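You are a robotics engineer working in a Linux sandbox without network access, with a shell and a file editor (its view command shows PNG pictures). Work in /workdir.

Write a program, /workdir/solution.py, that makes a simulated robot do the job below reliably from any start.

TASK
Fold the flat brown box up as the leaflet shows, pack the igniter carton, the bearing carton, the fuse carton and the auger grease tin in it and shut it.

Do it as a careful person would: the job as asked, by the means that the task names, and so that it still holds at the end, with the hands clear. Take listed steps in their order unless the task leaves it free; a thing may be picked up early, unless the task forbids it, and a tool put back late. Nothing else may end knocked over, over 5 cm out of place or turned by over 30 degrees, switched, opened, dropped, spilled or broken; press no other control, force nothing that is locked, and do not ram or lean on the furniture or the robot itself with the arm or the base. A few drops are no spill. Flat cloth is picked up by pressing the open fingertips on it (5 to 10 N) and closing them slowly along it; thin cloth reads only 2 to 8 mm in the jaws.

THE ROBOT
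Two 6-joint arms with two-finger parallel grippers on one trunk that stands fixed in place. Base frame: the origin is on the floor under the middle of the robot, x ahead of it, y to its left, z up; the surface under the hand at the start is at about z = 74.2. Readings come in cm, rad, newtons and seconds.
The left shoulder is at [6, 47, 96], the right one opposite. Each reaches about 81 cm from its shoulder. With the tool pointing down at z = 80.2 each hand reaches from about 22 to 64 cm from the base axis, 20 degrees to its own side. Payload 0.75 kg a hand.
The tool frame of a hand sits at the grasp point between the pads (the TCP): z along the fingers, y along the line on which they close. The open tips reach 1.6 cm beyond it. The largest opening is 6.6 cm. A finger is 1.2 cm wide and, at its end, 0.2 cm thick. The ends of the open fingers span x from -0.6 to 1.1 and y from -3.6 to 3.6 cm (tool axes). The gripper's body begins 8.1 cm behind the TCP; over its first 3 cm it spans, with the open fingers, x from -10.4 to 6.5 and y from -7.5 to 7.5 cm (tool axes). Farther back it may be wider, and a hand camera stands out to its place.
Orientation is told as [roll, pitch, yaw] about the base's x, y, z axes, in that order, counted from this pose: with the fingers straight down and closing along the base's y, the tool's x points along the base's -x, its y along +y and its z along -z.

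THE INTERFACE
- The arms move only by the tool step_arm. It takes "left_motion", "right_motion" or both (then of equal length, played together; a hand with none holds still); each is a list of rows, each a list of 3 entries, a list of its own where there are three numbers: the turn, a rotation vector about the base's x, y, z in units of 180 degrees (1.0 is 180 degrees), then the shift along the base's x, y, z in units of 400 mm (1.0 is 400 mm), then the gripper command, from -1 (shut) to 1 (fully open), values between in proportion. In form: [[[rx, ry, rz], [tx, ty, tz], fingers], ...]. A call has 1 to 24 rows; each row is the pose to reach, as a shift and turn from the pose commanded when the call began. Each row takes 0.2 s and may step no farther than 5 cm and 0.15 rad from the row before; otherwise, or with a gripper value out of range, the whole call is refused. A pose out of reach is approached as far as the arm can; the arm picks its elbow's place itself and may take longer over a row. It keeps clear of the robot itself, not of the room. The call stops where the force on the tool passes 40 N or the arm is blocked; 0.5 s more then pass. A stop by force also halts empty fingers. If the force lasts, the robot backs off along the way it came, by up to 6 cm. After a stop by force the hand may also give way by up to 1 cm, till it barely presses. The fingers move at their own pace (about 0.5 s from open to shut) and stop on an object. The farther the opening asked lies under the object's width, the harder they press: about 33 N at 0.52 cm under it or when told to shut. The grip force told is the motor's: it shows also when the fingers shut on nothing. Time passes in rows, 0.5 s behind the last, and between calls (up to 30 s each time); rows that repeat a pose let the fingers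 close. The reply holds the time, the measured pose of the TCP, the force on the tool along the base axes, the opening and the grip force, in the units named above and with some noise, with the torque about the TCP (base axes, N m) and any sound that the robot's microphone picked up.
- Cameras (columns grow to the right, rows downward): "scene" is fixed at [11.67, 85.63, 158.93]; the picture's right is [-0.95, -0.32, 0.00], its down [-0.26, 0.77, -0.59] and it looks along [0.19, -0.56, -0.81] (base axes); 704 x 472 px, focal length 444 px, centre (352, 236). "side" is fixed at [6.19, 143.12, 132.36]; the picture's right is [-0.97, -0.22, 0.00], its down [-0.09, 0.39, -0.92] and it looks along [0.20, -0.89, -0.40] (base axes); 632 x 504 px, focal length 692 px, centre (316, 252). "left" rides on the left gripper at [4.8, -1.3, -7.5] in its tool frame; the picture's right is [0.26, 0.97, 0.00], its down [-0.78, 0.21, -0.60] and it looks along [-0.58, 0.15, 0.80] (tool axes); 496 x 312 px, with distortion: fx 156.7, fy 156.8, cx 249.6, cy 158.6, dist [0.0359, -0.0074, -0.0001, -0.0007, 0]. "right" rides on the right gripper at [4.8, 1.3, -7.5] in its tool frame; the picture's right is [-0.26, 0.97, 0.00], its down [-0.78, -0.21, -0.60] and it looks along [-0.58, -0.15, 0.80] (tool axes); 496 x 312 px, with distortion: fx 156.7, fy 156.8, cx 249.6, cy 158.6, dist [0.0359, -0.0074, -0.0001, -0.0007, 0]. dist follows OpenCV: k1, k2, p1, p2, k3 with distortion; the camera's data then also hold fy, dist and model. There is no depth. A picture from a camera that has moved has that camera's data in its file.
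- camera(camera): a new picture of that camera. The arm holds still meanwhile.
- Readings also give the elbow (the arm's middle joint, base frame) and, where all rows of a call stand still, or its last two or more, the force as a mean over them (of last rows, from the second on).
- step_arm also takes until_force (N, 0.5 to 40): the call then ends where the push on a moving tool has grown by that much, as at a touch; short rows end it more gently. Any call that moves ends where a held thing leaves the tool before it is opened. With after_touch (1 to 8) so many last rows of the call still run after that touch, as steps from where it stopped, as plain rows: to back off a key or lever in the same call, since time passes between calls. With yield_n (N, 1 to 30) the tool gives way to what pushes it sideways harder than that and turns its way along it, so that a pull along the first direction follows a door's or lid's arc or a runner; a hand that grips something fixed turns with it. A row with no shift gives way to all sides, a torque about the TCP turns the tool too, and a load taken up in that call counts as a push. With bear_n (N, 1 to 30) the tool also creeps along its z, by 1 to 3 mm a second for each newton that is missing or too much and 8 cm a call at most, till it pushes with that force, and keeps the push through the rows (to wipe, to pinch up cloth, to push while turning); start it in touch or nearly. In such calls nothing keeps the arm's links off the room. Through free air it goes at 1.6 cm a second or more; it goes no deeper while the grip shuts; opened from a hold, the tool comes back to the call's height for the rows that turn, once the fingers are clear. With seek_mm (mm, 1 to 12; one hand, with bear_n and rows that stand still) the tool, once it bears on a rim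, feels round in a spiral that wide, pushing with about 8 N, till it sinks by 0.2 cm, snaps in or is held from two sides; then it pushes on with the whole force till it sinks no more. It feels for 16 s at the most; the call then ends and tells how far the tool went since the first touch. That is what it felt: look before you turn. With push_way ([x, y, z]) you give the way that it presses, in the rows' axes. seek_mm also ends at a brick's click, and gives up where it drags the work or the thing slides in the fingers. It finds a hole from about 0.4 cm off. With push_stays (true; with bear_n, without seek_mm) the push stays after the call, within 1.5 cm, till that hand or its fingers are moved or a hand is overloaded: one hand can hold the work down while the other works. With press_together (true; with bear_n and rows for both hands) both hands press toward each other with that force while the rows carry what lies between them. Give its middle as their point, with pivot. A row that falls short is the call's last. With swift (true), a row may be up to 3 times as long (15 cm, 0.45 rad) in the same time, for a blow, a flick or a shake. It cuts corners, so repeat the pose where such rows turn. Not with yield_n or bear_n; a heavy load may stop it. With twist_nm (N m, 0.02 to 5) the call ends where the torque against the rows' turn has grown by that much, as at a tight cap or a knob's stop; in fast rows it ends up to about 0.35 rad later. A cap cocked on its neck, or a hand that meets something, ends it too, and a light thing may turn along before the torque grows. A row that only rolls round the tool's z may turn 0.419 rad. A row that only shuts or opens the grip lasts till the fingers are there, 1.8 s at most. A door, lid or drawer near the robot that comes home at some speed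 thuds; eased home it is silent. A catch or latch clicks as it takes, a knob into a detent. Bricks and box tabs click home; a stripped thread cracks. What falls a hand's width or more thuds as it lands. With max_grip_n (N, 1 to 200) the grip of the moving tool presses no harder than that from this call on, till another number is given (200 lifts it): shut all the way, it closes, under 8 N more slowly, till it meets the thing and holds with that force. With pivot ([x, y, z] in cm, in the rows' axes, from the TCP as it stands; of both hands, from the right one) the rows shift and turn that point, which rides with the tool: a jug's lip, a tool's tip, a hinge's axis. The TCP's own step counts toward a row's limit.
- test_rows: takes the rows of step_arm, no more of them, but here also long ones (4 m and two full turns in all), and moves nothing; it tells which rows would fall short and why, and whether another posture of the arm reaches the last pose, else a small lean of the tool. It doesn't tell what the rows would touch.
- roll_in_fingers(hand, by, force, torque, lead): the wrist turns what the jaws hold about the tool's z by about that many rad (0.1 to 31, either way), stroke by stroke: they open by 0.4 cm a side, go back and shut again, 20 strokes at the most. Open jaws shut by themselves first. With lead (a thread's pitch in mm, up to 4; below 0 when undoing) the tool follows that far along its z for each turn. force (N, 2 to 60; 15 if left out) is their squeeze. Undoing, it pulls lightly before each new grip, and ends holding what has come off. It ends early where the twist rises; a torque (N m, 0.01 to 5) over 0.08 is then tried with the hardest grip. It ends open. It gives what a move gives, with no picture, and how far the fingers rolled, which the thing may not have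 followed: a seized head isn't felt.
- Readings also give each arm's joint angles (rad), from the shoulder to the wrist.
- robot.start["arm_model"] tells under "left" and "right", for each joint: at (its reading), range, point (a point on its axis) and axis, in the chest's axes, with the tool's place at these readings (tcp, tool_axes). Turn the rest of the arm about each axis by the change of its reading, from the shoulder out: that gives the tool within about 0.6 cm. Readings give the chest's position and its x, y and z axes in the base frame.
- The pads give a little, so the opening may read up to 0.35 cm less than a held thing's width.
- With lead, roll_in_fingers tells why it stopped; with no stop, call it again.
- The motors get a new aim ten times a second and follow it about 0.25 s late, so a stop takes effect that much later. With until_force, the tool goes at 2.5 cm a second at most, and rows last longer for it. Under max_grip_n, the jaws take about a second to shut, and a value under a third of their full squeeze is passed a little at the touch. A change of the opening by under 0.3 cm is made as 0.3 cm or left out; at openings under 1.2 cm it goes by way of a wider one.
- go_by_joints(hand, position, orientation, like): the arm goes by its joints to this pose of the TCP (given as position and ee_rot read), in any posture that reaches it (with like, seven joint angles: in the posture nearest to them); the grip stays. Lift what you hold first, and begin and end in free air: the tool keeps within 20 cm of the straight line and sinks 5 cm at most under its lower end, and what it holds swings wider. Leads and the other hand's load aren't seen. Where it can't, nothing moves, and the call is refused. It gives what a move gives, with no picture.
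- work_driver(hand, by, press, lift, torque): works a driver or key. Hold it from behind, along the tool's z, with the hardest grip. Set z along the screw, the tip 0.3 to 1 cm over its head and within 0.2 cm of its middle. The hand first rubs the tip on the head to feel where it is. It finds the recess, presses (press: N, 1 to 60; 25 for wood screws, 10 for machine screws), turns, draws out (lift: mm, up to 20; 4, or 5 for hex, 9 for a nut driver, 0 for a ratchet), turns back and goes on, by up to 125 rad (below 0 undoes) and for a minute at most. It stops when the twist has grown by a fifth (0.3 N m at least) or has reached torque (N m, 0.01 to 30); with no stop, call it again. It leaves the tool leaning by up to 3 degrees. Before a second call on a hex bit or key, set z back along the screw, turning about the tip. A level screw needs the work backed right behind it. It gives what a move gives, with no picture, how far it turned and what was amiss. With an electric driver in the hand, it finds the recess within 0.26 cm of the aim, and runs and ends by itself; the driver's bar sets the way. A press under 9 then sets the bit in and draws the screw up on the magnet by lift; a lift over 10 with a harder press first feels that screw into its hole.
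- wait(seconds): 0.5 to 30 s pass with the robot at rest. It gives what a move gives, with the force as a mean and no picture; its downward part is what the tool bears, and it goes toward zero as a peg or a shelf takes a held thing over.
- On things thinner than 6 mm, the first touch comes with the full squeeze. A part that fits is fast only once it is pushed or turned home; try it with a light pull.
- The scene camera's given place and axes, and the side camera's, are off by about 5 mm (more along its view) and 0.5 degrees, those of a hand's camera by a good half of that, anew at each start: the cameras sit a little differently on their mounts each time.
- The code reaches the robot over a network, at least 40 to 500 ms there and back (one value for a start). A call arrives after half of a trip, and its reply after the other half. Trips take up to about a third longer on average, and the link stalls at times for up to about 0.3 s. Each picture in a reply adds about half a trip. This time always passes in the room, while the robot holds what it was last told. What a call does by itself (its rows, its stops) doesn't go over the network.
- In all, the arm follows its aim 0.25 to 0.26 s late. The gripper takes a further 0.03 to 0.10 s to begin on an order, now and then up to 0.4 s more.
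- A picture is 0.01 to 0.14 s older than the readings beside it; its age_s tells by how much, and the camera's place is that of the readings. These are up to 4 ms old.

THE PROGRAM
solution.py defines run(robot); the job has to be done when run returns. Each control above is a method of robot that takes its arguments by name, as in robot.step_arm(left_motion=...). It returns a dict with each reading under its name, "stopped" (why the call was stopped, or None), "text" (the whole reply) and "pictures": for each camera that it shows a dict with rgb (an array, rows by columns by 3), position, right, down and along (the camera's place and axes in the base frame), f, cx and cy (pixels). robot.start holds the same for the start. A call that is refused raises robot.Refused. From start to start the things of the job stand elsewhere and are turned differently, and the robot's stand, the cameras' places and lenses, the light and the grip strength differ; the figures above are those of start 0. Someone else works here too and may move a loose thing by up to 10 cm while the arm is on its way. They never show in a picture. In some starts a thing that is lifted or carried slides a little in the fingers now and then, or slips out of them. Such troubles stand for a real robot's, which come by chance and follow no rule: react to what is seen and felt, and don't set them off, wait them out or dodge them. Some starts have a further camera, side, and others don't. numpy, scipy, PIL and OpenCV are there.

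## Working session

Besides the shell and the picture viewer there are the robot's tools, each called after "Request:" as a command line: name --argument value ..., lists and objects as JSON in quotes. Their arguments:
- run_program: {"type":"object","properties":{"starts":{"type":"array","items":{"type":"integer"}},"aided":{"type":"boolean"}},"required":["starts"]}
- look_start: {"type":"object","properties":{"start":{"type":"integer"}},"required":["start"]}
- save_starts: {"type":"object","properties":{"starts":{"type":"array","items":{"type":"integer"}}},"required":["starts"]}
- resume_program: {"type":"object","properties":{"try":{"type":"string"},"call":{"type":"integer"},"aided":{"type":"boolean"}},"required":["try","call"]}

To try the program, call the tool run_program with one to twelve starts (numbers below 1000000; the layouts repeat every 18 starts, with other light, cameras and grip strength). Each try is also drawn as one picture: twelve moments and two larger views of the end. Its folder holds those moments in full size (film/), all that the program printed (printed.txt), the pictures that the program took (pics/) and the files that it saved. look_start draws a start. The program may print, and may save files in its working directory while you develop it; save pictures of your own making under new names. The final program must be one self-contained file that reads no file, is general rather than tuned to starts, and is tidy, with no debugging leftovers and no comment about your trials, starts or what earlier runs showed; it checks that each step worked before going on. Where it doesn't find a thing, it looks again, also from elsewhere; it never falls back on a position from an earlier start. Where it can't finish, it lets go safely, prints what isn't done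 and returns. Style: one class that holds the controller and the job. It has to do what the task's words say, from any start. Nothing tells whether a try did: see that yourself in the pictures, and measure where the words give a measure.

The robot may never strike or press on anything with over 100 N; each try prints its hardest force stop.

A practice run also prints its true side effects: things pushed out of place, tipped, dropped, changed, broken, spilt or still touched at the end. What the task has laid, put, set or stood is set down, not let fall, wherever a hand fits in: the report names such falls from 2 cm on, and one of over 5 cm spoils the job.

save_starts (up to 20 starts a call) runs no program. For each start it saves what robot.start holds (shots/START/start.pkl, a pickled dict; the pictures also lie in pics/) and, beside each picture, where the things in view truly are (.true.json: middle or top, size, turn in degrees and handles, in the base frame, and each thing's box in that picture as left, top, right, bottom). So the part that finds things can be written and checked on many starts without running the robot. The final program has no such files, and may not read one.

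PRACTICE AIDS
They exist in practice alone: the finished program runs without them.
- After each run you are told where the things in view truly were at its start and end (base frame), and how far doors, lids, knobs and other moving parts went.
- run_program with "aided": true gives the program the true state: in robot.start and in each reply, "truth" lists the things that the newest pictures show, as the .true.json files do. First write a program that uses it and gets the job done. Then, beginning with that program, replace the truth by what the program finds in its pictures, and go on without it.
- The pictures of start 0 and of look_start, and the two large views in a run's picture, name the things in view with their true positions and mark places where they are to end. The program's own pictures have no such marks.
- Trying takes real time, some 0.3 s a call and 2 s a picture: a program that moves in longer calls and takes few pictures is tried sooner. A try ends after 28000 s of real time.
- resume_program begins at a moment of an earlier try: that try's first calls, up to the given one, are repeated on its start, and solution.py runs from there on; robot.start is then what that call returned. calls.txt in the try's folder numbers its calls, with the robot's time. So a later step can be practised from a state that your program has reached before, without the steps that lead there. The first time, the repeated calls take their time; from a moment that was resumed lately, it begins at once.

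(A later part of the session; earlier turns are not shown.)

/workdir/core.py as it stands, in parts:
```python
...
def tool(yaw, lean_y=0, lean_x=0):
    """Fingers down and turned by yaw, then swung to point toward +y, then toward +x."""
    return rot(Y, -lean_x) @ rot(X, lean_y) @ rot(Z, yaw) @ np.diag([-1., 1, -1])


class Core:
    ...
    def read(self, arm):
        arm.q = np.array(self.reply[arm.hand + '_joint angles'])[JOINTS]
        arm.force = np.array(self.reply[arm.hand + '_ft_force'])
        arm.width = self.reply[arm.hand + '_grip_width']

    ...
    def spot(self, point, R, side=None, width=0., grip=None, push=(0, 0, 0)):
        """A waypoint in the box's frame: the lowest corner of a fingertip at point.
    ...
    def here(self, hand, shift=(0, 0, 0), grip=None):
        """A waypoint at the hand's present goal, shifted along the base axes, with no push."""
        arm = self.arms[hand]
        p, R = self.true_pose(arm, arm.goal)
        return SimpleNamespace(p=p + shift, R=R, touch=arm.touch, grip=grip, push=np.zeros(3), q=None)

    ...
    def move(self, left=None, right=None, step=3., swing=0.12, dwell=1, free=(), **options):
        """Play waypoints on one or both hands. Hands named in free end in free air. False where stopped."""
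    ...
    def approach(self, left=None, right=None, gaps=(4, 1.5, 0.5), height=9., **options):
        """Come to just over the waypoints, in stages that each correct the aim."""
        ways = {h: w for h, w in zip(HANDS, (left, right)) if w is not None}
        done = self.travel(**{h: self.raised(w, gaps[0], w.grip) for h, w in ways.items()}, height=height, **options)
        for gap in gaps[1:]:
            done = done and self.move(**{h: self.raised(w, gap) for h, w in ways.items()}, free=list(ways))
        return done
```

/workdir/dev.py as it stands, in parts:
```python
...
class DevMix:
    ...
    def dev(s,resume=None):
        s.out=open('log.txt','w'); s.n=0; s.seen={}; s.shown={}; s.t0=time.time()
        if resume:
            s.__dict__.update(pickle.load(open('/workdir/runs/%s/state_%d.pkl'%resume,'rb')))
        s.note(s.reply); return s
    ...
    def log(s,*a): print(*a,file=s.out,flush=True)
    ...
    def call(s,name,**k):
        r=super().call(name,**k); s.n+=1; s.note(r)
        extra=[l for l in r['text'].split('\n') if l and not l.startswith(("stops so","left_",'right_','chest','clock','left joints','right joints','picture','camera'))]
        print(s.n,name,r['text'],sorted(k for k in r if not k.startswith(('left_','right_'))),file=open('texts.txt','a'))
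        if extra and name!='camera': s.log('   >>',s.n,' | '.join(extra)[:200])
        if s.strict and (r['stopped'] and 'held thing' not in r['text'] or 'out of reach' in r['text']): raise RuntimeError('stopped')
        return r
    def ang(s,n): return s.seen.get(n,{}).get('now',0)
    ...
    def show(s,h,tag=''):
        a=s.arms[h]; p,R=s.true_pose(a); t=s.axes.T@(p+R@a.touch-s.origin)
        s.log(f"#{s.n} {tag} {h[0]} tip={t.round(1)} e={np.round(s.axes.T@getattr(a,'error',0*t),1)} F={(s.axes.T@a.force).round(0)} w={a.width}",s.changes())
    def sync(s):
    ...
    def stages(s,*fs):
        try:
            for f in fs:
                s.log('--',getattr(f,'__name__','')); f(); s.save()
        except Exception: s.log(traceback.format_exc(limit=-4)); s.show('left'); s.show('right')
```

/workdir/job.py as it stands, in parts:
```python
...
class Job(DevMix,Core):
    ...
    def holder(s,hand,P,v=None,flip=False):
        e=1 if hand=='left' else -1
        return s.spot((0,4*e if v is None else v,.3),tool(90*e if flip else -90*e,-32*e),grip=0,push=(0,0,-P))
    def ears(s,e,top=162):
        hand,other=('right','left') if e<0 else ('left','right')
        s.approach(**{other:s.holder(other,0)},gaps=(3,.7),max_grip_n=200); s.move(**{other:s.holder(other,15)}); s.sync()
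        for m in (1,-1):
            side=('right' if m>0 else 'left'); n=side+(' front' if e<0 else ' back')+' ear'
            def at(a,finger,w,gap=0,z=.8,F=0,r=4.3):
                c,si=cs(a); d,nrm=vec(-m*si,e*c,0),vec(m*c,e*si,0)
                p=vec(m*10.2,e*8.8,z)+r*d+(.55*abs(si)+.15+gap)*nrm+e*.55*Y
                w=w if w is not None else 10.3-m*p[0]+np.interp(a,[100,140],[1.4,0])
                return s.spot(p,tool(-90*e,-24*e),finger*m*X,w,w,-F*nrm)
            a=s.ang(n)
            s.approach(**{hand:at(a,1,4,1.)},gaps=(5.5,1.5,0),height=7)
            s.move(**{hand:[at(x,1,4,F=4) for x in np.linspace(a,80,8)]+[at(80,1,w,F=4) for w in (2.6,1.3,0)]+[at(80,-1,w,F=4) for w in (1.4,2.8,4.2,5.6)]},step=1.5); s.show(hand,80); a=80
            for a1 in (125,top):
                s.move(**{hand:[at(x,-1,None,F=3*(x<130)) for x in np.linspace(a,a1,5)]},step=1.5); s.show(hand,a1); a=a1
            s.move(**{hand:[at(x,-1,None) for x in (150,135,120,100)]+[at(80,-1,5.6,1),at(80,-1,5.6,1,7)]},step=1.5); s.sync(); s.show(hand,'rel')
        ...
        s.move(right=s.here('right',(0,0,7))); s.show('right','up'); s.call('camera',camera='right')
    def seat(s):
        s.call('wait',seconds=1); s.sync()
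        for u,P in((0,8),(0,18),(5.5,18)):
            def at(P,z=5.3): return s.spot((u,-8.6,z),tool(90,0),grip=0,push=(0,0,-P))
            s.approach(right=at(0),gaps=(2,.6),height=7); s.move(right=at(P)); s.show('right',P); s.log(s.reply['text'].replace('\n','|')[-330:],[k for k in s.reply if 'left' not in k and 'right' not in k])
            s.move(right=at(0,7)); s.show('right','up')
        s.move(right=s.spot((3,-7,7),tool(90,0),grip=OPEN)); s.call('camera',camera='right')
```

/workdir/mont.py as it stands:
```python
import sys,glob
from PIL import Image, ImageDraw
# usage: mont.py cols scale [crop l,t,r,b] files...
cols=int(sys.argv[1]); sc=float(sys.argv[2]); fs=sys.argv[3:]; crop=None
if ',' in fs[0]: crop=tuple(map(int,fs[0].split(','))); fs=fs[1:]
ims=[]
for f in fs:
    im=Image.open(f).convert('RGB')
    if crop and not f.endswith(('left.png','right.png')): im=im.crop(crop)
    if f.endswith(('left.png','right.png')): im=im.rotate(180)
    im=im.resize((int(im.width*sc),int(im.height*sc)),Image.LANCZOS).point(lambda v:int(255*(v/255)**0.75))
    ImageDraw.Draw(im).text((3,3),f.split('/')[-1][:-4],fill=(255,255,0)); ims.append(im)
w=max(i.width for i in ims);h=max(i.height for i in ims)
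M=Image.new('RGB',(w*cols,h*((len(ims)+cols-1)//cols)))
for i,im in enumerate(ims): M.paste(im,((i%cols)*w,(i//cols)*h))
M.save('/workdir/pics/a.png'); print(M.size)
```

Request:
resume_program --try "036_start4" --call 137 --aided true

```text
start 4: the program ran to its end; ended at 322 s after 20 calls; force stops 0; side effects: spares box is still touched; picture: runs/040_start4/film.png
truly, at the start (base frame, cm): flat brown box middle [36.3, 9.4, 74.3], turned 3.0 degrees; igniter carton middle [39.6, -16.9, 75.3], turned -72.0 degrees; flat brown box inside top [36.3, 9.5, 74.5], turned 3.0 degrees; bearing carton middle [51.0, -24.7, 75.2], turned 140.0 degrees; fuse carton middle [36.7, -28.7, 75.2], turned -78.0 degrees; auger grease tin middle [53.1, -12.3, 75.3], turned -42.0 degrees; flat brown box front wall middle [37.0, -2.2, 74.3], turned to -0.0 degrees (shut 90.0, open 0.0); flat brown box left side middle [23.7, 8.6, 74.3], turned to 0.0 degrees (shut 90.0, open 0.0); flat brown box wall top middle [37.2, -5.0, 74.3], turned to -0.0 degrees (shut 90.0, open 0.0); flat brown box left front ear middle [24.5, -3.1, 74.3], turned to -0.0 degrees (shut 90.0, open 0.0); flat brown box back wall middle [35.7, 21.0, 74.3], turned to -0.0 degrees (shut 90.0, open 0.0); flat brown box right side middle [48.9, 10.1, 74.3], turned to 0.0 degrees (shut 90.0, open 0.0); flat brown box inner wall middle [37.4, -7.8, 74.3], turned to 0.0 degrees (shut 90.0, open 0.0); flat brown box right front ear middle [49.6, -1.6, 74.3], turned to -0.0 degrees (shut 90.0, open 0.0); flat brown box left back ear middle [23.1, 20.2, 74.3], turned to 0.0 degrees (shut 90.0, open 0.0); flat brown box right back ear middle [48.2, 21.7, 74.3], turned to 0.0 degrees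 (shut 90.0, open 0.0)
truly, at the end (base frame, cm): flat brown box middle [35.6, 7.6, 74.3], turned 0.0 degrees; igniter carton middle [39.8, -20.5, 75.3], turned -69.0 degrees; flat brown box inside top [35.6, 7.8, 74.5], turned 0.0 degrees; bearing carton middle [51.0, -24.7, 75.2], turned 140.0 degrees; fuse carton middle [36.7, -28.7, 75.2], turned -78.0 degrees; auger grease tin middle [54.7, -12.2, 75.3], turned -49.0 degrees; flat brown box wall top middle [35.6, -1.3, 79.4], turned to 69.6 degrees (shut 90.0, open 0.0); flat brown box inner wall middle [35.6, -0.9, 77.1], turned to 108.5 degrees (shut 90.0, open 0.0); flat brown box front wall middle [35.6, -1.6, 76.8], turned to 89.8 degrees (shut 90.0, open 0.0); flat brown box back wall middle [35.6, 19.2, 74.4], turned to 0.2 degrees (shut 90.0, open 0.0); flat brown box left side middle [25.4, 7.6, 76.8], turned to 89.5 degrees (shut 90.0, open 0.0); flat brown box right side middle [45.8, 7.6, 76.8], turned to 88.3 degrees (shut 90.0, open 0.0); flat brown box right back ear middle [46.1, 19.1, 76.8], turned to -6.0 degrees (shut 90.0, open 0.0); flat brown box left back ear middle [24.5, 19.0, 76.8], turned to -20.5 degrees (shut 90.0, open 0.0); flat brown box lid middle [35.6, 30.3, 74.4], turned to -0.2 degrees (shut 90.0, open 0.0); flat brown box right lid wing middle [47.2, 30.6, 74.4], turned to 0.0 degrees (shut 90.0, open 0.0)
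truly, parts that move: flat brown box front wall turns from 90 (shut) to 0 (open) degrees: -0 at the start, -0 to 89.9 on the way, 89.8 at the end; flat brown box left side turns from 90 (shut) to 0 (open) degrees: 0 at the start, 0 to 89.7 on the way, 89.5 at the end; flat brown box wall top turns from 90 (shut) to 0 (open) degrees: -0 at the start, -0 to 70.8 on the way, 69.6 at the end; flat brown box left front ear turns from 90 (shut) to 0 (open) degrees: -0 at the start, -0 to 89.6 on the way, 89.6 at the end; flat brown box back wall turns from 90 (shut) to 0 (open) degrees: -0 at the start, -0 to 0.2 on the way, 0.2 at the end; flat brown box right side turns from 90 (shut) to 0 (open) degrees: 0 at the start, 0 to 88.7 on the way, 88.3 at the end; flat brown box inner wall turns from 90 (shut) to 0 (open) degrees: 0 at the start, 0 to 109.4 on the way, 108.5 at the end; flat brown box right front ear turns from 90 (shut) to 0 (open) degrees: -0 at the start, -0 to -0 on the way, -0 at the end
```

```bash
cd /workdir && cat $(ls -d runs/* | tail -1)/log.txt
```

```text
-- seat
3 [89.8, 69.7, 108.2] 1.05 2.8
5 [89.9, 70.7, 109.4] 0.85 12.2
7 [89.9, 70.7, 109.4] 0.85 12.3
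10 [89.9, 70.7, 109.4] 0.85 12.7
14 [89.9, 70.8, 109.3] 0.85 12.5
20 [89.9, 70.8, 109.4] 0.83 23.3
200 [89.9, 70.8, 109.4] 0.83 23.6
14 [89.9, 70.8, 109.4] 0.83 23.8
10 [89.9, 70.8, 109.4] 0.83 23.3
7 [89.9, 70.8, 109.4] 0.83 23.8
5 [89.9, 70.8, 109.4] 0.83 23.3
3 [89.9, 70.8, 109.4] 0.83 23.2
open [89.8, 69.6, 108.6] 2.53 0.2
== saved 157  clock None real 53
```

```bash
cd /workdir && ls runs/040_start4/pics && python3 mont.py 1 2 runs/040_start4/pics/*left.png
```

```text
181_right.json
181_right.png
194_left.json
194_left.png
203_left.json
203_left.png
(992, 1248)
```

View /workdir/pics/a.png

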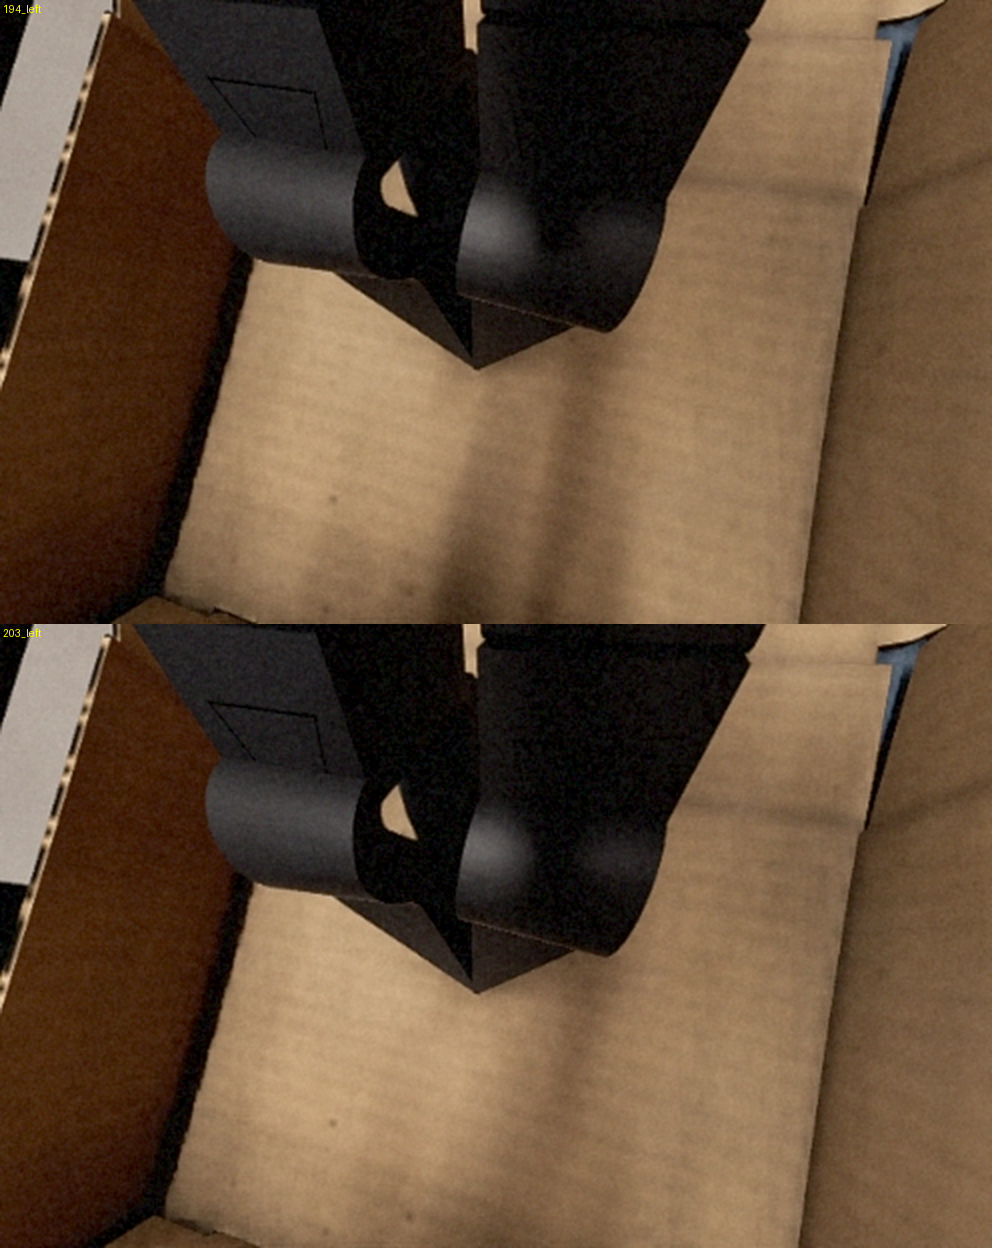

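```bash
cd /workdir && cat > solution.py <<'E'
import sys; sys.path.insert(0,'/workdir')
from job import *
def run(robot):
    s=Job(robot).dev(('036_start4',137))
    def A(t): s.log(t,[s.ang(n) for n in('front wall','wall top','inner wall')],s.arms['right'].width,s.reply.get('right_grip_force'))
    def look():
        s.call('wait',seconds=1); s.sync()
        s.move(right=s.spot((0,-22,14),tool(0,20)),left=s.here('left',(0,0,5)))
        for u in (3,-3):
            s.approach(left=s.spot((u,-7,.7),tool(-90,-38),grip=OPEN),gaps=(3,0),height=7); s.call('camera',camera='left'); A(u)
        s.call('wait',seconds=30); A('w')
    s.stages(look)
E
python3 dry.py | cut -c1-250 | tail -1
```

```text
== ok, clock 44 {'left': 'j2<45 j3>88 j5>25 |j4|<68 |j6|<96', 'right': 'j2<37 j3>74 j5>48 |j4|<25 |j6|<50'} 
```

Request:
resume_program --try "036_start4" --call 137 --aided true

```text
start 4: the program ran to its end; ended at 332 s after 10 calls; force stops 0; side effects: spares box inner is still touched; picture: runs/041_start4/film.png
truly, at the start (base frame, cm): flat brown box middle [36.3, 9.4, 74.3], turned 3.0 degrees; igniter carton middle [39.6, -16.9, 75.3], turned -72.0 degrees; flat brown box inside top [36.3, 9.5, 74.5], turned 3.0 degrees; bearing carton middle [51.0, -24.7, 75.2], turned 140.0 degrees; fuse carton middle [36.7, -28.7, 75.2], turned -78.0 degrees; auger grease tin middle [53.1, -12.3, 75.3], turned -42.0 degrees; flat brown box front wall middle [37.0, -2.2, 74.3], turned to -0.0 degrees (shut 90.0, open 0.0); flat brown box left side middle [23.7, 8.6, 74.3], turned to 0.0 degrees (shut 90.0, open 0.0); flat brown box wall top middle [37.2, -5.0, 74.3], turned to -0.0 degrees (shut 90.0, open 0.0); flat brown box left front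 ear middle [24.5, -3.1, 74.3], turned to -0.0 degrees (shut 90.0, open 0.0); flat brown box back wall middle [35.7, 21.0, 74.3], turned to -0.0 degrees (shut 90.0, open 0.0); flat brown box right side middle [48.9, 10.1, 74.3], turned to 0.0 degrees (shut 90.0, open 0.0); flat brown box inner wall middle [37.4, -7.8, 74.3], turned to 0.0 degrees (shut 90.0, open 0.0); flat brown box right front ear middle [49.6, -1.6, 74.3], turned to -0.0 degrees (shut 90.0, open 0.0); flat brown box left back ear middle [23.1, 20.2, 74.3], turned to 0.0 degrees (shut 90.0, open 0.0); flat brown box right back ear middle [48.2, 21.7, 74.3], turned to 0.0 degrees (shut 90.0, open 0.0)
truly, at the end (base frame, cm): flat brown box middle [35.5, 7.7, 74.4], turned 0.0 degrees; igniter carton middle [39.8, -20.5, 75.3], turned -69.0 degrees; flat brown box inside top [35.5, 7.8, 74.5], turned 0.0 degrees; bearing carton middle [51.0, -24.7, 75.2], turned 140.0 degrees; fuse carton middle [36.7, -28.7, 75.2], turned -78.0 degrees; auger grease tin middle [54.7, -12.2, 75.3], turned -49.0 degrees; flat brown box inner wall middle [35.5, -0.7, 77.1], turned to 107.1 degrees (shut 90.0, open 0.0); flat brown box front wall middle [35.5, -1.5, 76.8], turned to 89.7 degrees (shut 90.0, open 0.0); flat brown box wall top middle [35.5, -1.2, 79.4], turned to 69.8 degrees (shut 90.0, open 0.0); flat brown box left front ear middle [28.3, -1.2, 76.8], turned to 89.6 degrees (shut 90.0, open 0.0); flat brown box left side middle [25.3, 7.6, 76.8], turned to 89.5 degrees (shut 90.0, open 0.0); flat brown box right side middle [45.7, 7.7, 76.8], turned to 88.3 degrees (shut 90.0, open 0.0); flat brown box back wall middle [35.5, 19.3, 74.3], turned to -0.0 degrees (shut 90.0, open 0.0); flat brown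 box left back ear middle [24.3, 19.0, 76.8], turned to -20.5 degrees (shut 90.0, open 0.0); flat brown box right back ear middle [46.0, 19.3, 76.8], turned to -6.0 degrees (shut 90.0, open 0.0); flat brown box lid middle [35.4, 30.4, 74.3], turned to 0.0 degrees (shut 90.0, open 0.0)
truly, parts that move: flat brown box front wall turns from 90 (shut) to 0 (open) degrees: -0 at the start, -0 to 89.8 on the way, 89.7 at the end; flat brown box left side turns from 90 (shut) to 0 (open) degrees: 0 at the start, 0 to 89.7 on the way, 89.5 at the end; flat brown box wall top turns from 90 (shut) to 0 (open) degrees: -0 at the start, -0 to 69.8 on the way, 69.8 at the end; flat brown box left front ear turns from 90 (shut) to 0 (open) degrees: -0 at the start, -0 to 89.6 on the way, 89.6 at the end; flat brown box back wall turns from 90 (shut) to 0 (open) degrees: -0 at the start, -0 to 0.2 on the way, -0 at the end; flat brown box right side turns from 90 (shut) to 0 (open) degrees: 0 at the start, 0 to 88.7 on the way, 88.3 at the end; flat brown box inner wall turns from 90 (shut) to 0 (open) degrees: 0 at the start, 0 to 108.4 on the way, 107.1 at the end; flat brown box right front ear turns from 90 (shut) to 0 (open) degrees: -0 at the start, -0 to -0 on the way, -0 at the end
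```

```bash
cd /workdir && R=$(ls -d runs/* | tail -1); cat $R/log.txt; python3 mont.py 1 2.4 $R/pics/*left.png
```

```text
-- look
3 [89.7, 69.8, 108.1] 3.02 None
-3 [89.7, 69.8, 108.0] 3.02 None
w [89.7, 69.8, 107.1] 3.02 0.1
== saved 147  clock 331.6 real 52
(1190, 1496)
```

View /workdir/pics/a.png

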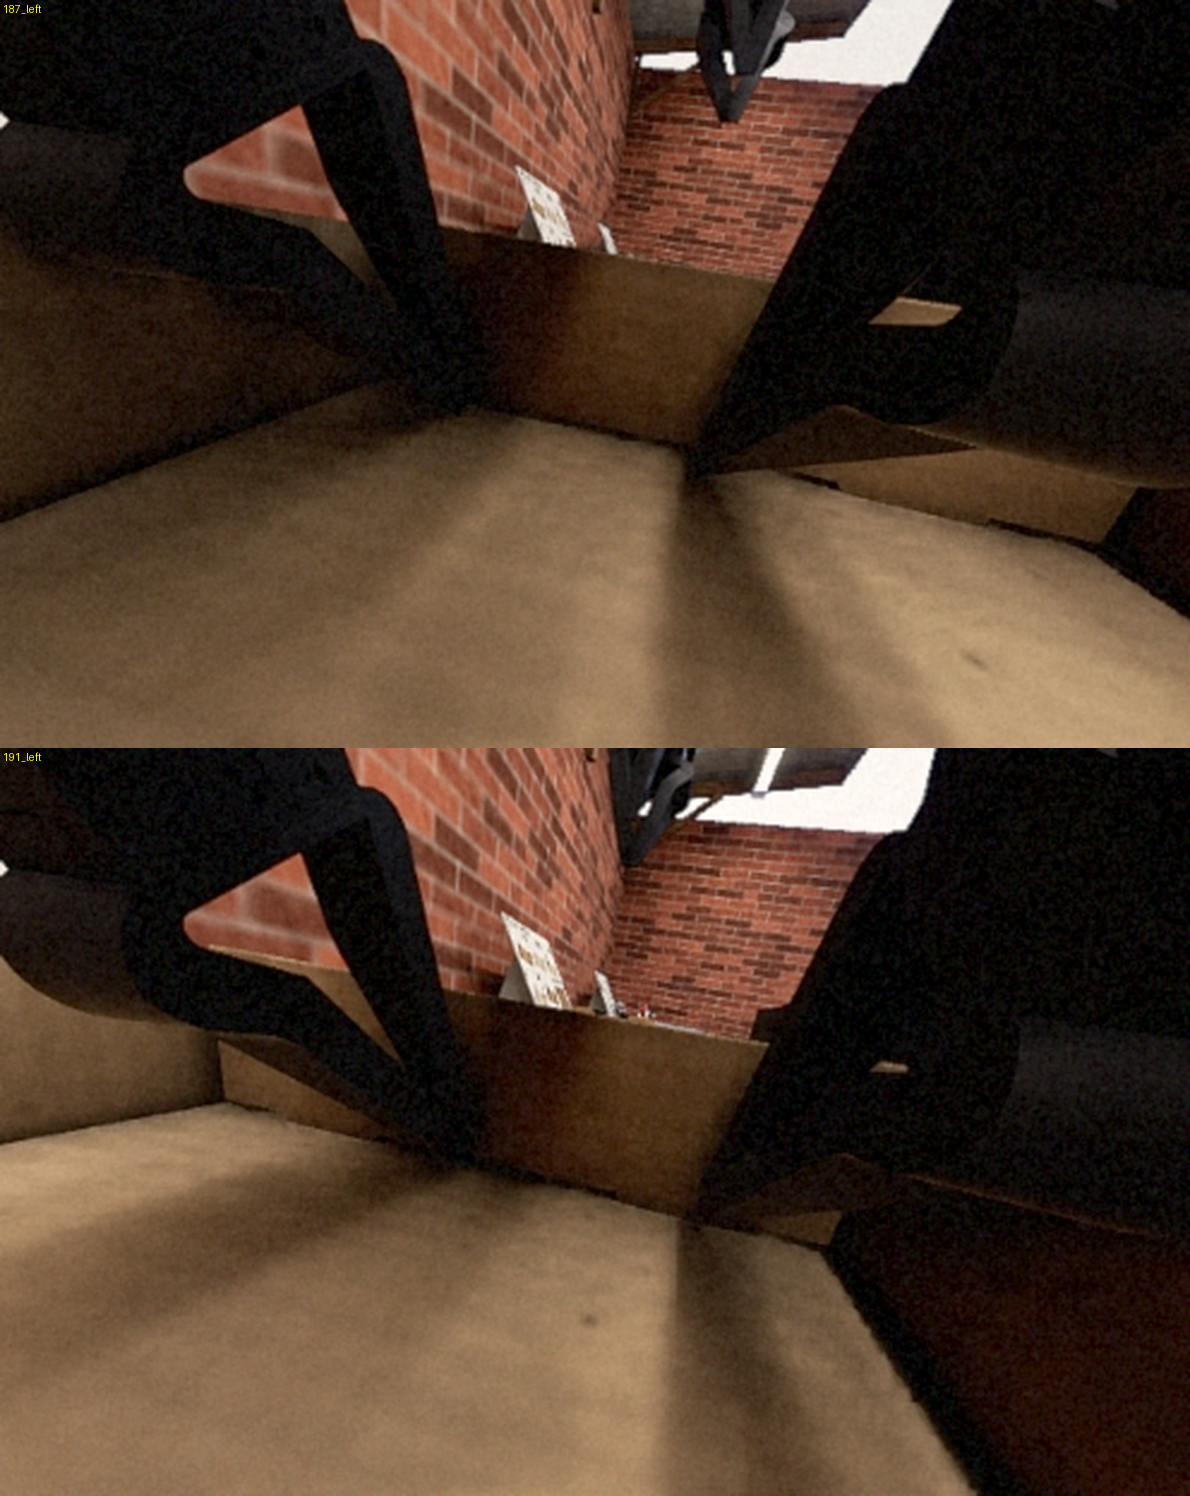

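```bash
cd /workdir && cat > solution.py <<'E'
import sys; sys.path.insert(0,'/workdir')
from job import *
def run(robot):
    s=Job(robot).dev(('036_start4',137))
    def A(t): s.log(t,[s.ang(n) for n in('front wall','wall top','inner wall')],s.arms['right'].width,s.reply.get('right_grip_force')); s.show('right')
    def seat():
        s.call('wait',seconds=1); s.sync()
        def at(grip,z=2.2,P=0,dv=0,lean=0): return s.spot((0,-8.8+dv,z),tool(0,lean),grip=grip,push=(0,0,-P))
        s.approach(right=at(2.5),gaps=(5.5,2,0),height=7)
        for w in (.95,.85,.75,.6):
            s.move(right=at(w),dwell=4); A(w)
            s.move(right=at(w,1,P=14),dwell=3,step=.3); A('down')
            s.move(right=at(2.5,1),dwell=3); s.move(right=at(2.5),free=['right']); A('open')
            if s.ang('wall top')>80: break
        s.move(right=at(2.5,8)); s.call('wait',seconds=30); A('w')
    s.stages(seat)
E
python3 dry.py | cut -c1-250 | tail -1
```

```text
== ok, clock 58 {'right': 'j2<51 j3>61 j5>64 |j4|<4 |j6|<54'} 
```

Request:
resume_program --try "036_start4" --call 137 --aided true

```text
start 4: the program ran to its end; ended at 329 s after 10 calls; force stops 0; side effects: spares box is still touched; picture: runs/042_start4/film.png
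truly, at the start (base frame, cm): flat brown box middle [36.3, 9.4, 74.3], turned 3.0 degrees; igniter carton middle [39.6, -16.9, 75.3], turned -72.0 degrees; flat brown box inside top [36.3, 9.5, 74.5], turned 3.0 degrees; bearing carton middle [51.0, -24.7, 75.2], turned 140.0 degrees; fuse carton middle [36.7, -28.7, 75.2], turned -78.0 degrees; auger grease tin middle [53.1, -12.3, 75.3], turned -42.0 degrees; flat brown box front wall middle [37.0, -2.2, 74.3], turned to -0.0 degrees (shut 90.0, open 0.0); flat brown box left side middle [23.7, 8.6, 74.3], turned to 0.0 degrees (shut 90.0, open 0.0); flat brown box wall top middle [37.2, -5.0, 74.3], turned to -0.0 degrees (shut 90.0, open 0.0); flat brown box left front ear middle [24.5, -3.1, 74.3], turned to -0.0 degrees (shut 90.0, open 0.0); flat brown box back wall middle [35.7, 21.0, 74.3], turned to -0.0 degrees (shut 90.0, open 0.0); flat brown box right side middle [48.9, 10.1, 74.3], turned to 0.0 degrees (shut 90.0, open 0.0); flat brown box inner wall middle [37.4, -7.8, 74.3], turned to 0.0 degrees (shut 90.0, open 0.0); flat brown box right front ear middle [49.6, -1.6, 74.3], turned to -0.0 degrees (shut 90.0, open 0.0); flat brown box left back ear middle [23.1, 20.2, 74.3], turned to 0.0 degrees (shut 90.0, open 0.0); flat brown box right back ear middle [48.2, 21.7, 74.3], turned to 0.0 degrees (shut 90.0, open 0.0)
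truly, at the end (base frame, cm): flat brown box middle [35.6, 7.6, 74.3], turned 0.0 degrees; igniter carton middle [39.8, -20.5, 75.3], turned -69.0 degrees; flat brown box inside top [35.6, 7.8, 74.5], turned 0.0 degrees; bearing carton middle [51.0, -24.7, 75.2], turned 140.0 degrees; fuse carton middle [36.7, -28.7, 75.2], turned -78.0 degrees; auger grease tin middle [54.7, -12.2, 75.3], turned -49.0 degrees; flat brown box wall top middle [35.6, -1.2, 79.3], turned to 80.1 degrees (shut 90.0, open 0.0); flat brown box inner wall middle [35.6, -0.8, 77.0], turned to 99.0 degrees (shut 90.0, open 0.0); flat brown box front wall middle [35.6, -1.6, 76.8], turned to 89.5 degrees (shut 90.0, open 0.0); flat brown box back wall middle [35.6, 19.3, 74.4], turned to 0.2 degrees (shut 90.0, open 0.0); flat brown box right side middle [45.8, 7.6, 76.8], turned to 88.7 degrees (shut 90.0, open 0.0); flat brown box left side middle [25.5, 7.6, 76.8], turned to 89.6 degrees (shut 90.0, open 0.0); flat brown box right back ear middle [46.1, 19.2, 76.8], turned to -6.0 degrees (shut 90.0, open 0.0); flat brown box left back ear middle [24.5, 19.0, 76.8], turned to -20.5 degrees (shut 90.0, open 0.0); flat brown box lid middle [35.6, 30.4, 74.4], turned to -0.2 degrees (shut 90.0, open 0.0); flat brown box right lid wing middle [47.2, 30.7, 74.4], turned to 0.0 degrees (shut 90.0, open 0.0)
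truly, parts that move: flat brown box front wall turns from 90 (shut) to 0 (open) degrees: -0 at the start, -0 to 89.9 on the way, 89.5 at the end; flat brown box left side turns from 90 (shut) to 0 (open) degrees: 0 at the start, 0 to 89.7 on the way, 89.6 at the end; flat brown box wall top turns from 90 (shut) to 0 (open) degrees: -0 at the start, -0 to 80.5 on the way, 80.1 at the end; flat brown box left front ear turns from 90 (shut) to 0 (open) degrees: -0 at the start, -0 to -0 on the way, -0 at the end; flat brown box back wall turns from 90 (shut) to 0 (open) degrees: -0 at the start, -0 to 0.2 on the way, 0.2 at the end; flat brown box right side turns from 90 (shut) to 0 (open) degrees: 0 at the start, 0 to 88.7 on the way, 88.7 at the end; flat brown box inner wall turns from 90 (shut) to 0 (open) degrees: 0 at the start, 0 to 108.5 on the way, 99 at the end; flat brown box right front ear turns from 90 (shut) to 0 (open) degrees: -0 at the start, -0 to -0 on the way, -0 at the end
```

```bash
cd /workdir && R=$(ls -d runs/* | tail -1); cat $R/log.txt; grep -i -E 'click|sound|hear' $R/texts.txt | cut -c1-200
```

```text
-- seat
0.95 [89.9, 70.7, 108.5] 0.95 2.8
#142  r tip=[-0.2 -8.8  1.9] e=[-0.2  0.  -0.3] F=[ 5.  7. -4.] w=0.95 FW=90 IW=108 LBE=-20 LFE=90 LS=90 RBE=-6 RFE=90 RS=88 WT=71 box=35.6,7.6,74.3/0/0
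   >> 143 heard: click, click
down [89.6, 80.5, 99.9] 0.97 3.0
#143  r tip=[-0.6 -8.8  0.2] e=[-0.5  0.  -0.8] F=[1. 6. 4.] w=0.97 IW=100 RS=89 WT=80
open [89.5, 80.1, 99.0] 2.45 0.0
#145  r tip=[-0.1 -8.8  2.3] e=[-0.1 -0.   0.1] F=[-1. -1. -3.] w=2.45 IW=99
w [89.5, 80.1, 99.0] 2.45 0.1
#147  r tip=[ 0.2 -8.4  9.1] e=[0.1 0.2 0.3] F=[ 1.  1. -0.] w=2.45 
== saved 147  clock 328.4 real 51
heard: click, click ['chest axes', 'chest position', 'clock', 'heard', 'pictures', "right joints allow a turn about the tool's z of", 'stopped', 'text', 'truth']
```

```bash
cd /workdir && python3 - <<'E'
s=open('job.py').read()
s=s[:s.index("    def seat(s):")]
s=s.replace('''        s.approach(**{other:s.holder(other,0)},gaps=(3,.7),max_grip_n=200); s.move(**{other:s.holder(other,15)}); s.sync()
        for m in (1,-1):''','''        if e<0: s.approach(**{other:s.holder(other,0)},gaps=(3,.7),max_grip_n=200); s.move(**{other:s.holder(other,15)}); s.sync()
        for m in (1,-1):''')
s=s.replace('''            for a1 in (125,top):''','''            if e>0 and m>0:
                for T in (0,30):
                    s.move(**{hand:[at(x,-1,None,F=3*(x<130)) for x in np.linspace(a,125,5)]},step=1.5); s.show(hand,125)
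                    if T: s.call('wait',seconds=T); s.show(hand,'waited')
                    s.move(**{hand:[at(x,-1,None) for x in (120,100)]+[at(80,-1,5.6,1),at(60,-1,6.6,1)]},step=1.5); s.show(hand,'rel'); s.call('wait',seconds=5); s.show(hand,'5s')
            for a1 in (125,top):''')
s+='''    def front(s,grip,P=0,tilt=0):
        c,si=cs(tilt)
        return s.spot((0,-9.3+.5*c-1*si,.5*si+1*c),tool(0,8+tilt),grip=grip,push=(0,0,-P))
    def grip_front(s):
        s.move(left=s.here('left',(0,0,8))); s.move(left=s.spot((0,16,12),tool(90,-25)))
        s.approach(right=s.front(3),gaps=(5.5,2,0),height=7,max_grip_n=200); s.move(right=s.front(0),dwell=3); s.move(right=s.front(0,18)); s.sync(); s.show('right','grip')
'''
open('job.py','w').write(s)
E
cat > solution.py <<'E'
import sys; sys.path.insert(0,'/workdir')
from job import *
def run(robot):
    s=Job(robot).dev(('042_start4',147))
    s.stages(s.grip_front,lambda:s.ears(1))
E
python3 dry.py | cut -c1-250
```

```text
-- grip_front
== ok, clock 9 {'left': 'j2<30 j3>108 j5>30 |j4|<54 |j6|<99', 'right': 'j2<46 j3>60 j5>53 |j4|<10 |j6|<54'} 
-- <lambda>
== ok, clock 91 {'left': 'j2<42 j3>88 j5>19 |j4|<63 |j6|<107'} 
```

Request:
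resume_program --try "042_start4" --call 147 --aided true

```text
start 4: the program ran to its end; ended at 419 s after 25 calls; force stops 0; side effects: spares box front is still touched; spares box inner is still touched; spares box back is still touched; picture: runs/043_start4/film.png
truly, at the start (base frame, cm): flat brown box middle [36.3, 9.4, 74.3], turned 3.0 degrees; igniter carton middle [39.6, -16.9, 75.3], turned -72.0 degrees; flat brown box inside top [36.3, 9.5, 74.5], turned 3.0 degrees; bearing carton middle [51.0, -24.7, 75.2], turned 140.0 degrees; fuse carton middle [36.7, -28.7, 75.2], turned -78.0 degrees; auger grease tin middle [53.1, -12.3, 75.3], turned -42.0 degrees; flat brown box front wall middle [37.0, -2.2, 74.3], turned to -0.0 degrees (shut 90.0, open 0.0); flat brown box left side middle [23.7, 8.6, 74.3], turned to 0.0 degrees (shut 90.0, open 0.0); flat brown box wall top middle [37.2, -5.0, 74.3], turned to -0.0 degrees (shut 90.0, open 0.0); flat brown box left front ear middle [24.5, -3.1, 74.3], turned to -0.0 degrees (shut 90.0, open 0.0); flat brown box back wall middle [35.7, 21.0, 74.3], turned to -0.0 degrees (shut 90.0, open 0.0); flat brown box right side middle [48.9, 10.1, 74.3], turned to 0.0 degrees (shut 90.0, open 0.0); flat brown box inner wall middle [37.4, -7.8, 74.3], turned to 0.0 degrees (shut 90.0, open 0.0); flat brown box right front ear middle [49.6, -1.6, 74.3], turned to -0.0 degrees (shut 90.0, open 0.0); flat brown box left back ear middle [23.1, 20.2, 74.3], turned to 0.0 degrees (shut 90.0, open 0.0); flat brown box right back ear middle [48.2, 21.7, 74.3], turned to 0.0 degrees (shut 90.0, open 0.0)
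truly, at the end (base frame, cm): flat brown box middle [35.3, 7.0, 75.1], turned 0.0 degrees; igniter carton middle [39.8, -20.5, 75.3], turned -69.0 degrees; flat brown box inside top [35.3, 7.2, 75.2], turned 0.0 degrees; bearing carton middle [51.0, -24.7, 75.2], turned 140.0 degrees; fuse carton middle [36.7, -28.7, 75.2], turned -78.0 degrees; auger grease tin middle [54.7, -12.2, 75.3], turned -49.0 degrees; flat brown box front wall middle [35.2, -2.3, 76.8], turned to 89.5 degrees (shut 90.0, open 0.0); flat brown box inner wall middle [35.2, -1.7, 77.0], turned to 97.8 degrees (shut 90.0, open 0.0); flat brown box left back ear middle [24.2, 18.3, 78.4], turned to -20.5 degrees (shut 90.0, open 0.0); flat brown box wall top middle [35.2, -2.2, 79.3], turned to 82.7 degrees (shut 90.0, open 0.0); flat brown box left lid wing middle [23.9, 30.1, 75.4], turned to 0.0 degrees (shut 90.0, open 0.0); flat brown box back wall middle [35.4, 18.6, 75.7], turned to -5.3 degrees (shut 90.0, open 0.0); flat brown box left side middle [25.1, 6.9, 77.5], turned to 89.6 degrees (shut 90.0, open 0.0); flat brown box right side middle [45.5, 6.7, 77.5], turned to 88.8 degrees (shut 90.0, open 0.0); flat brown box lid middle [35.5, 29.7, 75.4], turned to -1.3 degrees (shut 90.0, open 0.0); flat brown box right back ear middle [43.8, 17.6, 78.4], turned to 40.4 degrees (shut 90.0, open 0.0)
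truly, parts that move: flat brown box front wall turns from 90 (shut) to 0 (open) degrees: -0 at the start, -0 to 89.9 on the way, 89.5 at the end; flat brown box left side turns from 90 (shut) to 0 (open) degrees: 0 at the start, 0 to 89.7 on the way, 89.6 at the end; flat brown box wall top turns from 90 (shut) to 0 (open) degrees: -0 at the start, -0 to 82.7 on the way, 82.7 at the end; flat brown box left front ear turns from 90 (shut) to 0 (open) degrees: -0 at the start, -0 to -0 on the way, -0 at the end; flat brown box back wall turns from 90 (shut) to 0 (open) degrees: -0 at the start, -7.1 to 0.2 on the way, -5.3 at the end; flat brown box right side turns from 90 (shut) to 0 (open) degrees: 0 at the start, 0 to 88.8 on the way, 88.8 at the end; flat brown box inner wall turns from 90 (shut) to 0 (open) degrees: 0 at the start, 0 to 108.5 on the way, 97.8 at the end; flat brown box right front ear turns from 90 (shut) to 0 (open) degrees: -0 at the start, -0 to -0 on the way, -0 at the end
```

```bash
cd /workdir && R=$(ls -d runs/* | tail -1); cat $R/log.txt
```

```text
-- grip_front
#154 grip r tip=[ 0.2 -8.8  0.8] e=[-0.1 -0.1 -0.2] F=[5. 5. 9.] w=0.84 BW=-3 FW=90 IW=99 LBE=-20 LFE=90 LS=90 L=-2 RBE=-6 RFE=90 RS=89 WT=82 box=35.4,7.6,75.2/0/5
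== saved 154  clock 339.9 real 9
-- <lambda>
#159 80 l tip=[ 5.9 10.5  0.8] e=[-0.1 -0.3 -0. ] F=[-9.  9.  6.] w=5.59 BW=-2 IW=98 L=0 RBE=46 box=38.3,6.3,74.5/-14/1
#160 125 l tip=[7.1 8.5 0.7] e=[ 0.8  1.2 -0.2] F=[-8. 18.  7.] w=4.33 BW=-7 L=5 RBE=60 box=38.8,5.8,74.6/-18/1
#161 rel l tip=[ 7.2 12.6  0.9] e=[-0.1 -0.3  0.1] F=[-6.  0.  4.] w=6.58 L=3 RBE=34 box=38.2,6.4,74.8/-15/3
#162 5s l tip=[ 7.3 12.7  0.9] e=[-0.1 -0.3  0.1] F=[-5.  1.  4.] w=6.58 
#163 125 l tip=[7.1 7.4 1.1] e=[0.7 0.  0.3] F=[-3.  5.  4.] w=4.49 BW=-4 L=0 RBE=83 box=37.7,6.5,74.7/-12/2
#164 waited l tip=[7.  7.1 0.8] e=[0.7 0.  0.3] F=[-1.  5.  5.] w=4.54 BW=-3 RBE=88 box=37.6,6.4,74.6/-12/1
#165 rel l tip=[ 7.2 12.6  0.6] e=[-0.1 -0.3 -0.2] F=[-5.  2.  2.] w=6.59 BW=-6 L=3 RBE=51 box=36.5,6.8,74.6/-6/2
#166 5s l tip=[ 7.5 12.7  0.7] e=[-0.1 -0.3 -0.2] F=[-3.  2.  2.] w=6.59 BW=-5 L=2
#167 125 l tip=[6.8 7.3 1.1] e=[ 0.5 -0.1  0.3] F=[-2.  4.  2.] w=4.51 BW=-3 L=-1 box=36.1,6.8,74.6/-4/2
#168 162 l tip=[8.7 5.3 0.7] e=[ 0.2 -0.1 -0.1] F=[-4.  4.  3.] w=1.78 BW=-1 L=0 RBE=45 box=35.5,6.9,74.5/-1/1
#169 rel l tip=[ 6.5 12.3  6.6] e=[ 0.1 -0.  -0.4] F=[-0.  1. -3.] w=5.53 BW=-2 L=-1 RBE=40 WT=83 box=35.3,7,75/0/4
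   >> 172 left hand out of reach, approached as far as the arm can: row 1 (row 1: the arm would meet the robot's body; short by 1.0 cm and 0.0 rad)
Traceback (most recent call last):
  File "/workdir/core.py", line 275, in approach
    done = done and self.move(**{h: self.raised(w, gap) for h, w in ways.items()}, free=list(ways))
                    ~~~~~~~~~^^^^^^^^^^^^^^^^^^^^^^^^^^^^^^^^^^^^^^^^^^^^^^^^^^^^^^^^^^^^^^^^^^^^^^
  File "/workdir/core.py", line 202, in move
    if not self.play([dict(zip(ways, row)) for row in zip(*aims)], options):
           ~~~~~~~~~^^^^^^^^^^^^^^^^^^^^^^^^^^^^^^^^^^^^^^^^^^^^^^^^^^^^^^^
  File "/workdir/core.py", line 231, in play
    self.call('step_arm', **motions, **options)
    ~~~~~~~~~^^^^^^^^^^^^^^^^^^^^^^^^^^^^^^^^^^
  File "/workdir/dev.py", line 22, in call
    if s.strict and (r['stopped'] and 'held thing' not in r['text'] or 'out of reach' in r['text']): raise RuntimeError('stopped')
                                                                                                     ^^^^^^^^^^^^^^^^^^^^^^^^^^^^^
RuntimeError: stopped

#172  l tip=[-12.7  13.    1.8] e=[ 0.2  0.1 -0.1] F=[ 0. -1.  1.] w=4.03 BW=-5
#172  r tip=[ 0.1 -8.8  0.4] e=[-0.1 -0.1 -0.2] F=[-0. -2.  7.] w=0.83 
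```

```bash
cd /workdir && python3 - <<'E'
s=open('job.py').read()
a=s.index("            if e>0 and m>0:"); b=s.index("            for a1 in (125,top):")
s=s[:a]+s[b:]
s=s[:s.index("    def front(s,grip")]
s+='''    def front(s,grip,P=0,tilt=0,z=1):
        c,si=cs(tilt)
        return s.spot((0,-9.3+.5*c-z*si,.5*si+z*c),tool(0,1+tilt),grip=grip,push=(0,0,-P))
    def carry(s,x,y,yaw):
        s.approach(right=s.front(3,z=2.5),gaps=(4,0),height=7,max_grip_n=200); s.move(right=s.front(0,z=2.5),dwell=3)
        s.origin=vec(x,y,74.2); s.axes=rot(Z,yaw); s.move(right=s.front(0,z=2.5),step=2); s.move(right=s.front(3,z=2.5),dwell=2); s.move(right=s.front(3,z=7)); s.sync(); s.show('right','carried')
    def floor(s,P): return s.spot((0,-2,.3),tool(0,20),grip=0,push=(0,0,-P))
    def hold_floor(s):
        s.approach(right=s.floor(0),gaps=(3,.7),height=7,max_grip_n=200); s.move(right=s.floor(20)); s.sync(); s.show('right','hold')
    def lid_frame(s,b=None,l=None):
        b=s.ang('back wall') if b is None else b; l=s.ang('lid') if l is None else l
        return vec(0,9.15,.15)+4.94*vec(0,*cs(b)),vec(0,*cs(b+l)),vec(0,*cs(b+l+90))
    def raise_lid(s):
        def at(b,l,gap=0,drop=2.5):
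            o,d,n=s.lid_frame(b,l); e=o+21.3*d; L=np.interp(b+l,[10,60,120],[35,25,15])
            return s.spot(e+vec(0,gap-drop*cs(L+3)[1],-drop*cs(L+3)[0]),tool(0,-L),Y,OPEN,OPEN)
        s.move(right=s.here('right',(0,0,7)))
        s.approach(right=s.front(3),left=at(4,4,5),gaps=(5.5,2,0),height=7); s.move(right=s.front(0),dwell=3)
        for t in (10,16):
            s.move(right=s.front(0,6,t)); s.show('right',t); s.call('camera',camera='scene'); s.log(s.seen['lid flap'],s.seen['lid']['pivot'])
        s.move(left=at(4,4),step=1); s.show('left','under')
        s.move(right=s.front(0,6)); s.move(right=s.front(3),dwell=2); s.show('right','down'); s.move(right=s.front(3,z=7)); s.sync(); s.hold_floor()
        a=4
        for a1 in (20,35,50,65):
            s.move(left=[at(x,x*.8) for x in np.linspace(a,a1,4)[1:]],step=2); s.call('camera',camera='scene'); s.show('left',a1); a=a1
'''
open('job.py','w').write(s)
E
cat > solution.py <<'E'
import sys; sys.path.insert(0,'/workdir')
from job import *
def run(robot):
    s=Job(robot).dev(('042_start4',147))
    def go():
        s.move(left=s.here('left',(0,0,8))); s.move(left=s.spot((0,16,12),tool(90,-25))); s.carry(39,1,0); s.hold_floor()
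    s.stages(go,lambda:s.ears(1),s.raise_lid)
E
python3 dry.py | cut -c1-250
```

```text
-- go
== ok, clock 14 {'left': 'j2<30 j3>108 j5>30 |j4|<54 |j6|<99', 'right': 'j2<49 j3>60 j5>41 |j4|<24 |j6|<54'} 
-- <lambda>
== ok, clock 48 {'left': 'j2<53 j3>65 j5>23 |j4|<46 |j6|<98'} 
-- raise_lid
Traceback (most recent call last):
  File "/workdir/dev.py", line 54, in stages
    s.log('--',getattr(f,'__name__','')); f(); s.save()
                                          ~^^
  File "/workdir/job.py", line 119, in raise_lid
    s.move(right=s.front(0,6,t)); s.show('right',t); s.call('camera',camera='scene'); s.log(s.seen['lid flap'],s.seen['lid']['pivot'])
                                                                                            ~~~~~~^^^^^^^^^^^^
KeyError: 'lid flap'
```

```bash
cd /workdir && sed -i "s/s.log(s.seen\['lid flap'\],s.seen\['lid'\]\['pivot'\])/s.log([t['name'][15:] for t in s.reply['truth']])/" job.py && python3 dry.py | cut -c1-250
```

```text
-- go
== ok, clock 14 {'left': 'j2<30 j3>108 j5>30 |j4|<54 |j6|<99', 'right': 'j2<49 j3>60 j5>41 |j4|<24 |j6|<54'} 
-- <lambda>
== ok, clock 48 {'left': 'j2<53 j3>65 j5>23 |j4|<46 |j6|<98'} 
-- raise_lid
[]
[]
== ok, clock 75 {'right': 'j2<46 j3>75 j5>39 |j4|<24 |j6|<46', 'left': 'j2<41 j3>43 j5>31 |j4|<53 |j6|<65'} 
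```

Request:
resume_program --try "042_start4" --call 147 --aided true

```text
start 4: the program ran to its end; ended at 424 s after 50 calls; force stops 0; side effects: spares box is still touched; spares box flap is still touched; picture: runs/044_start4/film.png
truly, at the start (base frame, cm): flat brown box middle [36.3, 9.4, 74.3], turned 3.0 degrees; igniter carton middle [39.6, -16.9, 75.3], turned -72.0 degrees; flat brown box inside top [36.3, 9.5, 74.5], turned 3.0 degrees; bearing carton middle [51.0, -24.7, 75.2], turned 140.0 degrees; fuse carton middle [36.7, -28.7, 75.2], turned -78.0 degrees; auger grease tin middle [53.1, -12.3, 75.3], turned -42.0 degrees; flat brown box front wall middle [37.0, -2.2, 74.3], turned to -0.0 degrees (shut 90.0, open 0.0); flat brown box left side middle [23.7, 8.6, 74.3], turned to 0.0 degrees (shut 90.0, open 0.0); flat brown box wall top middle [37.2, -5.0, 74.3], turned to -0.0 degrees (shut 90.0, open 0.0); flat brown box left front ear middle [24.5, -3.1, 74.3], turned to -0.0 degrees (shut 90.0, open 0.0); flat brown box back wall middle [35.7, 21.0, 74.3], turned to -0.0 degrees (shut 90.0, open 0.0); flat brown box right side middle [48.9, 10.1, 74.3], turned to 0.0 degrees (shut 90.0, open 0.0); flat brown box inner wall middle [37.4, -7.8, 74.3], turned to 0.0 degrees (shut 90.0, open 0.0); flat brown box right front ear middle [49.6, -1.6, 74.3], turned to -0.0 degrees (shut 90.0, open 0.0); flat brown box left back ear middle [23.1, 20.2, 74.3], turned to 0.0 degrees (shut 90.0, open 0.0); flat brown box right back ear middle [48.2, 21.7, 74.3], turned to 0.0 degrees (shut 90.0, open 0.0)
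truly, at the end (base frame, cm): flat brown box middle [38.9, 0.9, 74.3], turned -1.0 degrees; igniter carton middle [39.8, -20.5, 75.3], turned -69.0 degrees; flat brown box inside top [38.9, 1.1, 74.5], turned -1.0 degrees; bearing carton middle [51.0, -24.7, 75.2], turned 140.0 degrees; fuse carton middle [36.7, -28.7, 75.2], turned -78.0 degrees; auger grease tin middle [54.7, -12.2, 75.3], turned -49.0 degrees; flat brown box lid flap middle [38.9, 0.7, 96.2], turned to 1.8 degrees (shut 90.0, open 0.0); flat brown box inner wall middle [38.7, -7.6, 77.0], turned to 98.6 degrees (shut 90.0, open 0.0); flat brown box front wall middle [38.7, -8.3, 76.8], turned to 89.5 degrees (shut 90.0, open 0.0); flat brown box wall top middle [38.7, -8.0, 79.3], turned to 80.4 degrees (shut 90.0, open 0.0); flat brown box right side middle [49.1, 0.7, 76.8], turned to 89.9 degrees (shut 90.0, open 0.0); flat brown box left side middle [28.8, 1.1, 76.8], turned to 91.1 degrees (shut 90.0, open 0.0); flat brown box back wall middle [39.1, 10.0, 76.8], turned to 90.5 degrees (shut 90.0, open 0.0); flat brown box lid middle [39.0, 5.9, 86.9], turned to 28.1 degrees (shut 90.0, open 0.0); flat brown box right back ear middle [46.5, 9.5, 76.8], turned to 90.0 degrees (shut 90.0, open 0.0); flat brown box left back ear middle [31.8, 9.9, 76.7], turned to 90.0 degrees (shut 90.0, open 0.0)
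truly, parts that move: flat brown box front wall turns from 90 (shut) to 0 (open) degrees: -0 at the start, -0 to 89.7 on the way, 89.5 at the end; flat brown box left side turns from 90 (shut) to 0 (open) degrees: 0 at the start, 0 to 91.3 on the way, 91.1 at the end; flat brown box wall top turns from 90 (shut) to 0 (open) degrees: -0 at the start, -0 to 80.9 on the way, 80.4 at the end; flat brown box left front ear turns from 90 (shut) to 0 (open) degrees: -0 at the start, -0 to -0 on the way, -0 at the end; flat brown box back wall turns from 90 (shut) to 0 (open) degrees: -0 at the start, -0.5 to 90.5 on the way, 90.5 at the end; flat brown box right side turns from 90 (shut) to 0 (open) degrees: 0 at the start, 0 to 90 on the way, 89.9 at the end; flat brown box inner wall turns from 90 (shut) to 0 (open) degrees: 0 at the start, 0 to 100.1 on the way, 98.6 at the end; flat brown box right front ear turns from 90 (shut) to 0 (open) degrees: -0 at the start, -0 to -0 on the way, -0 at the end
```

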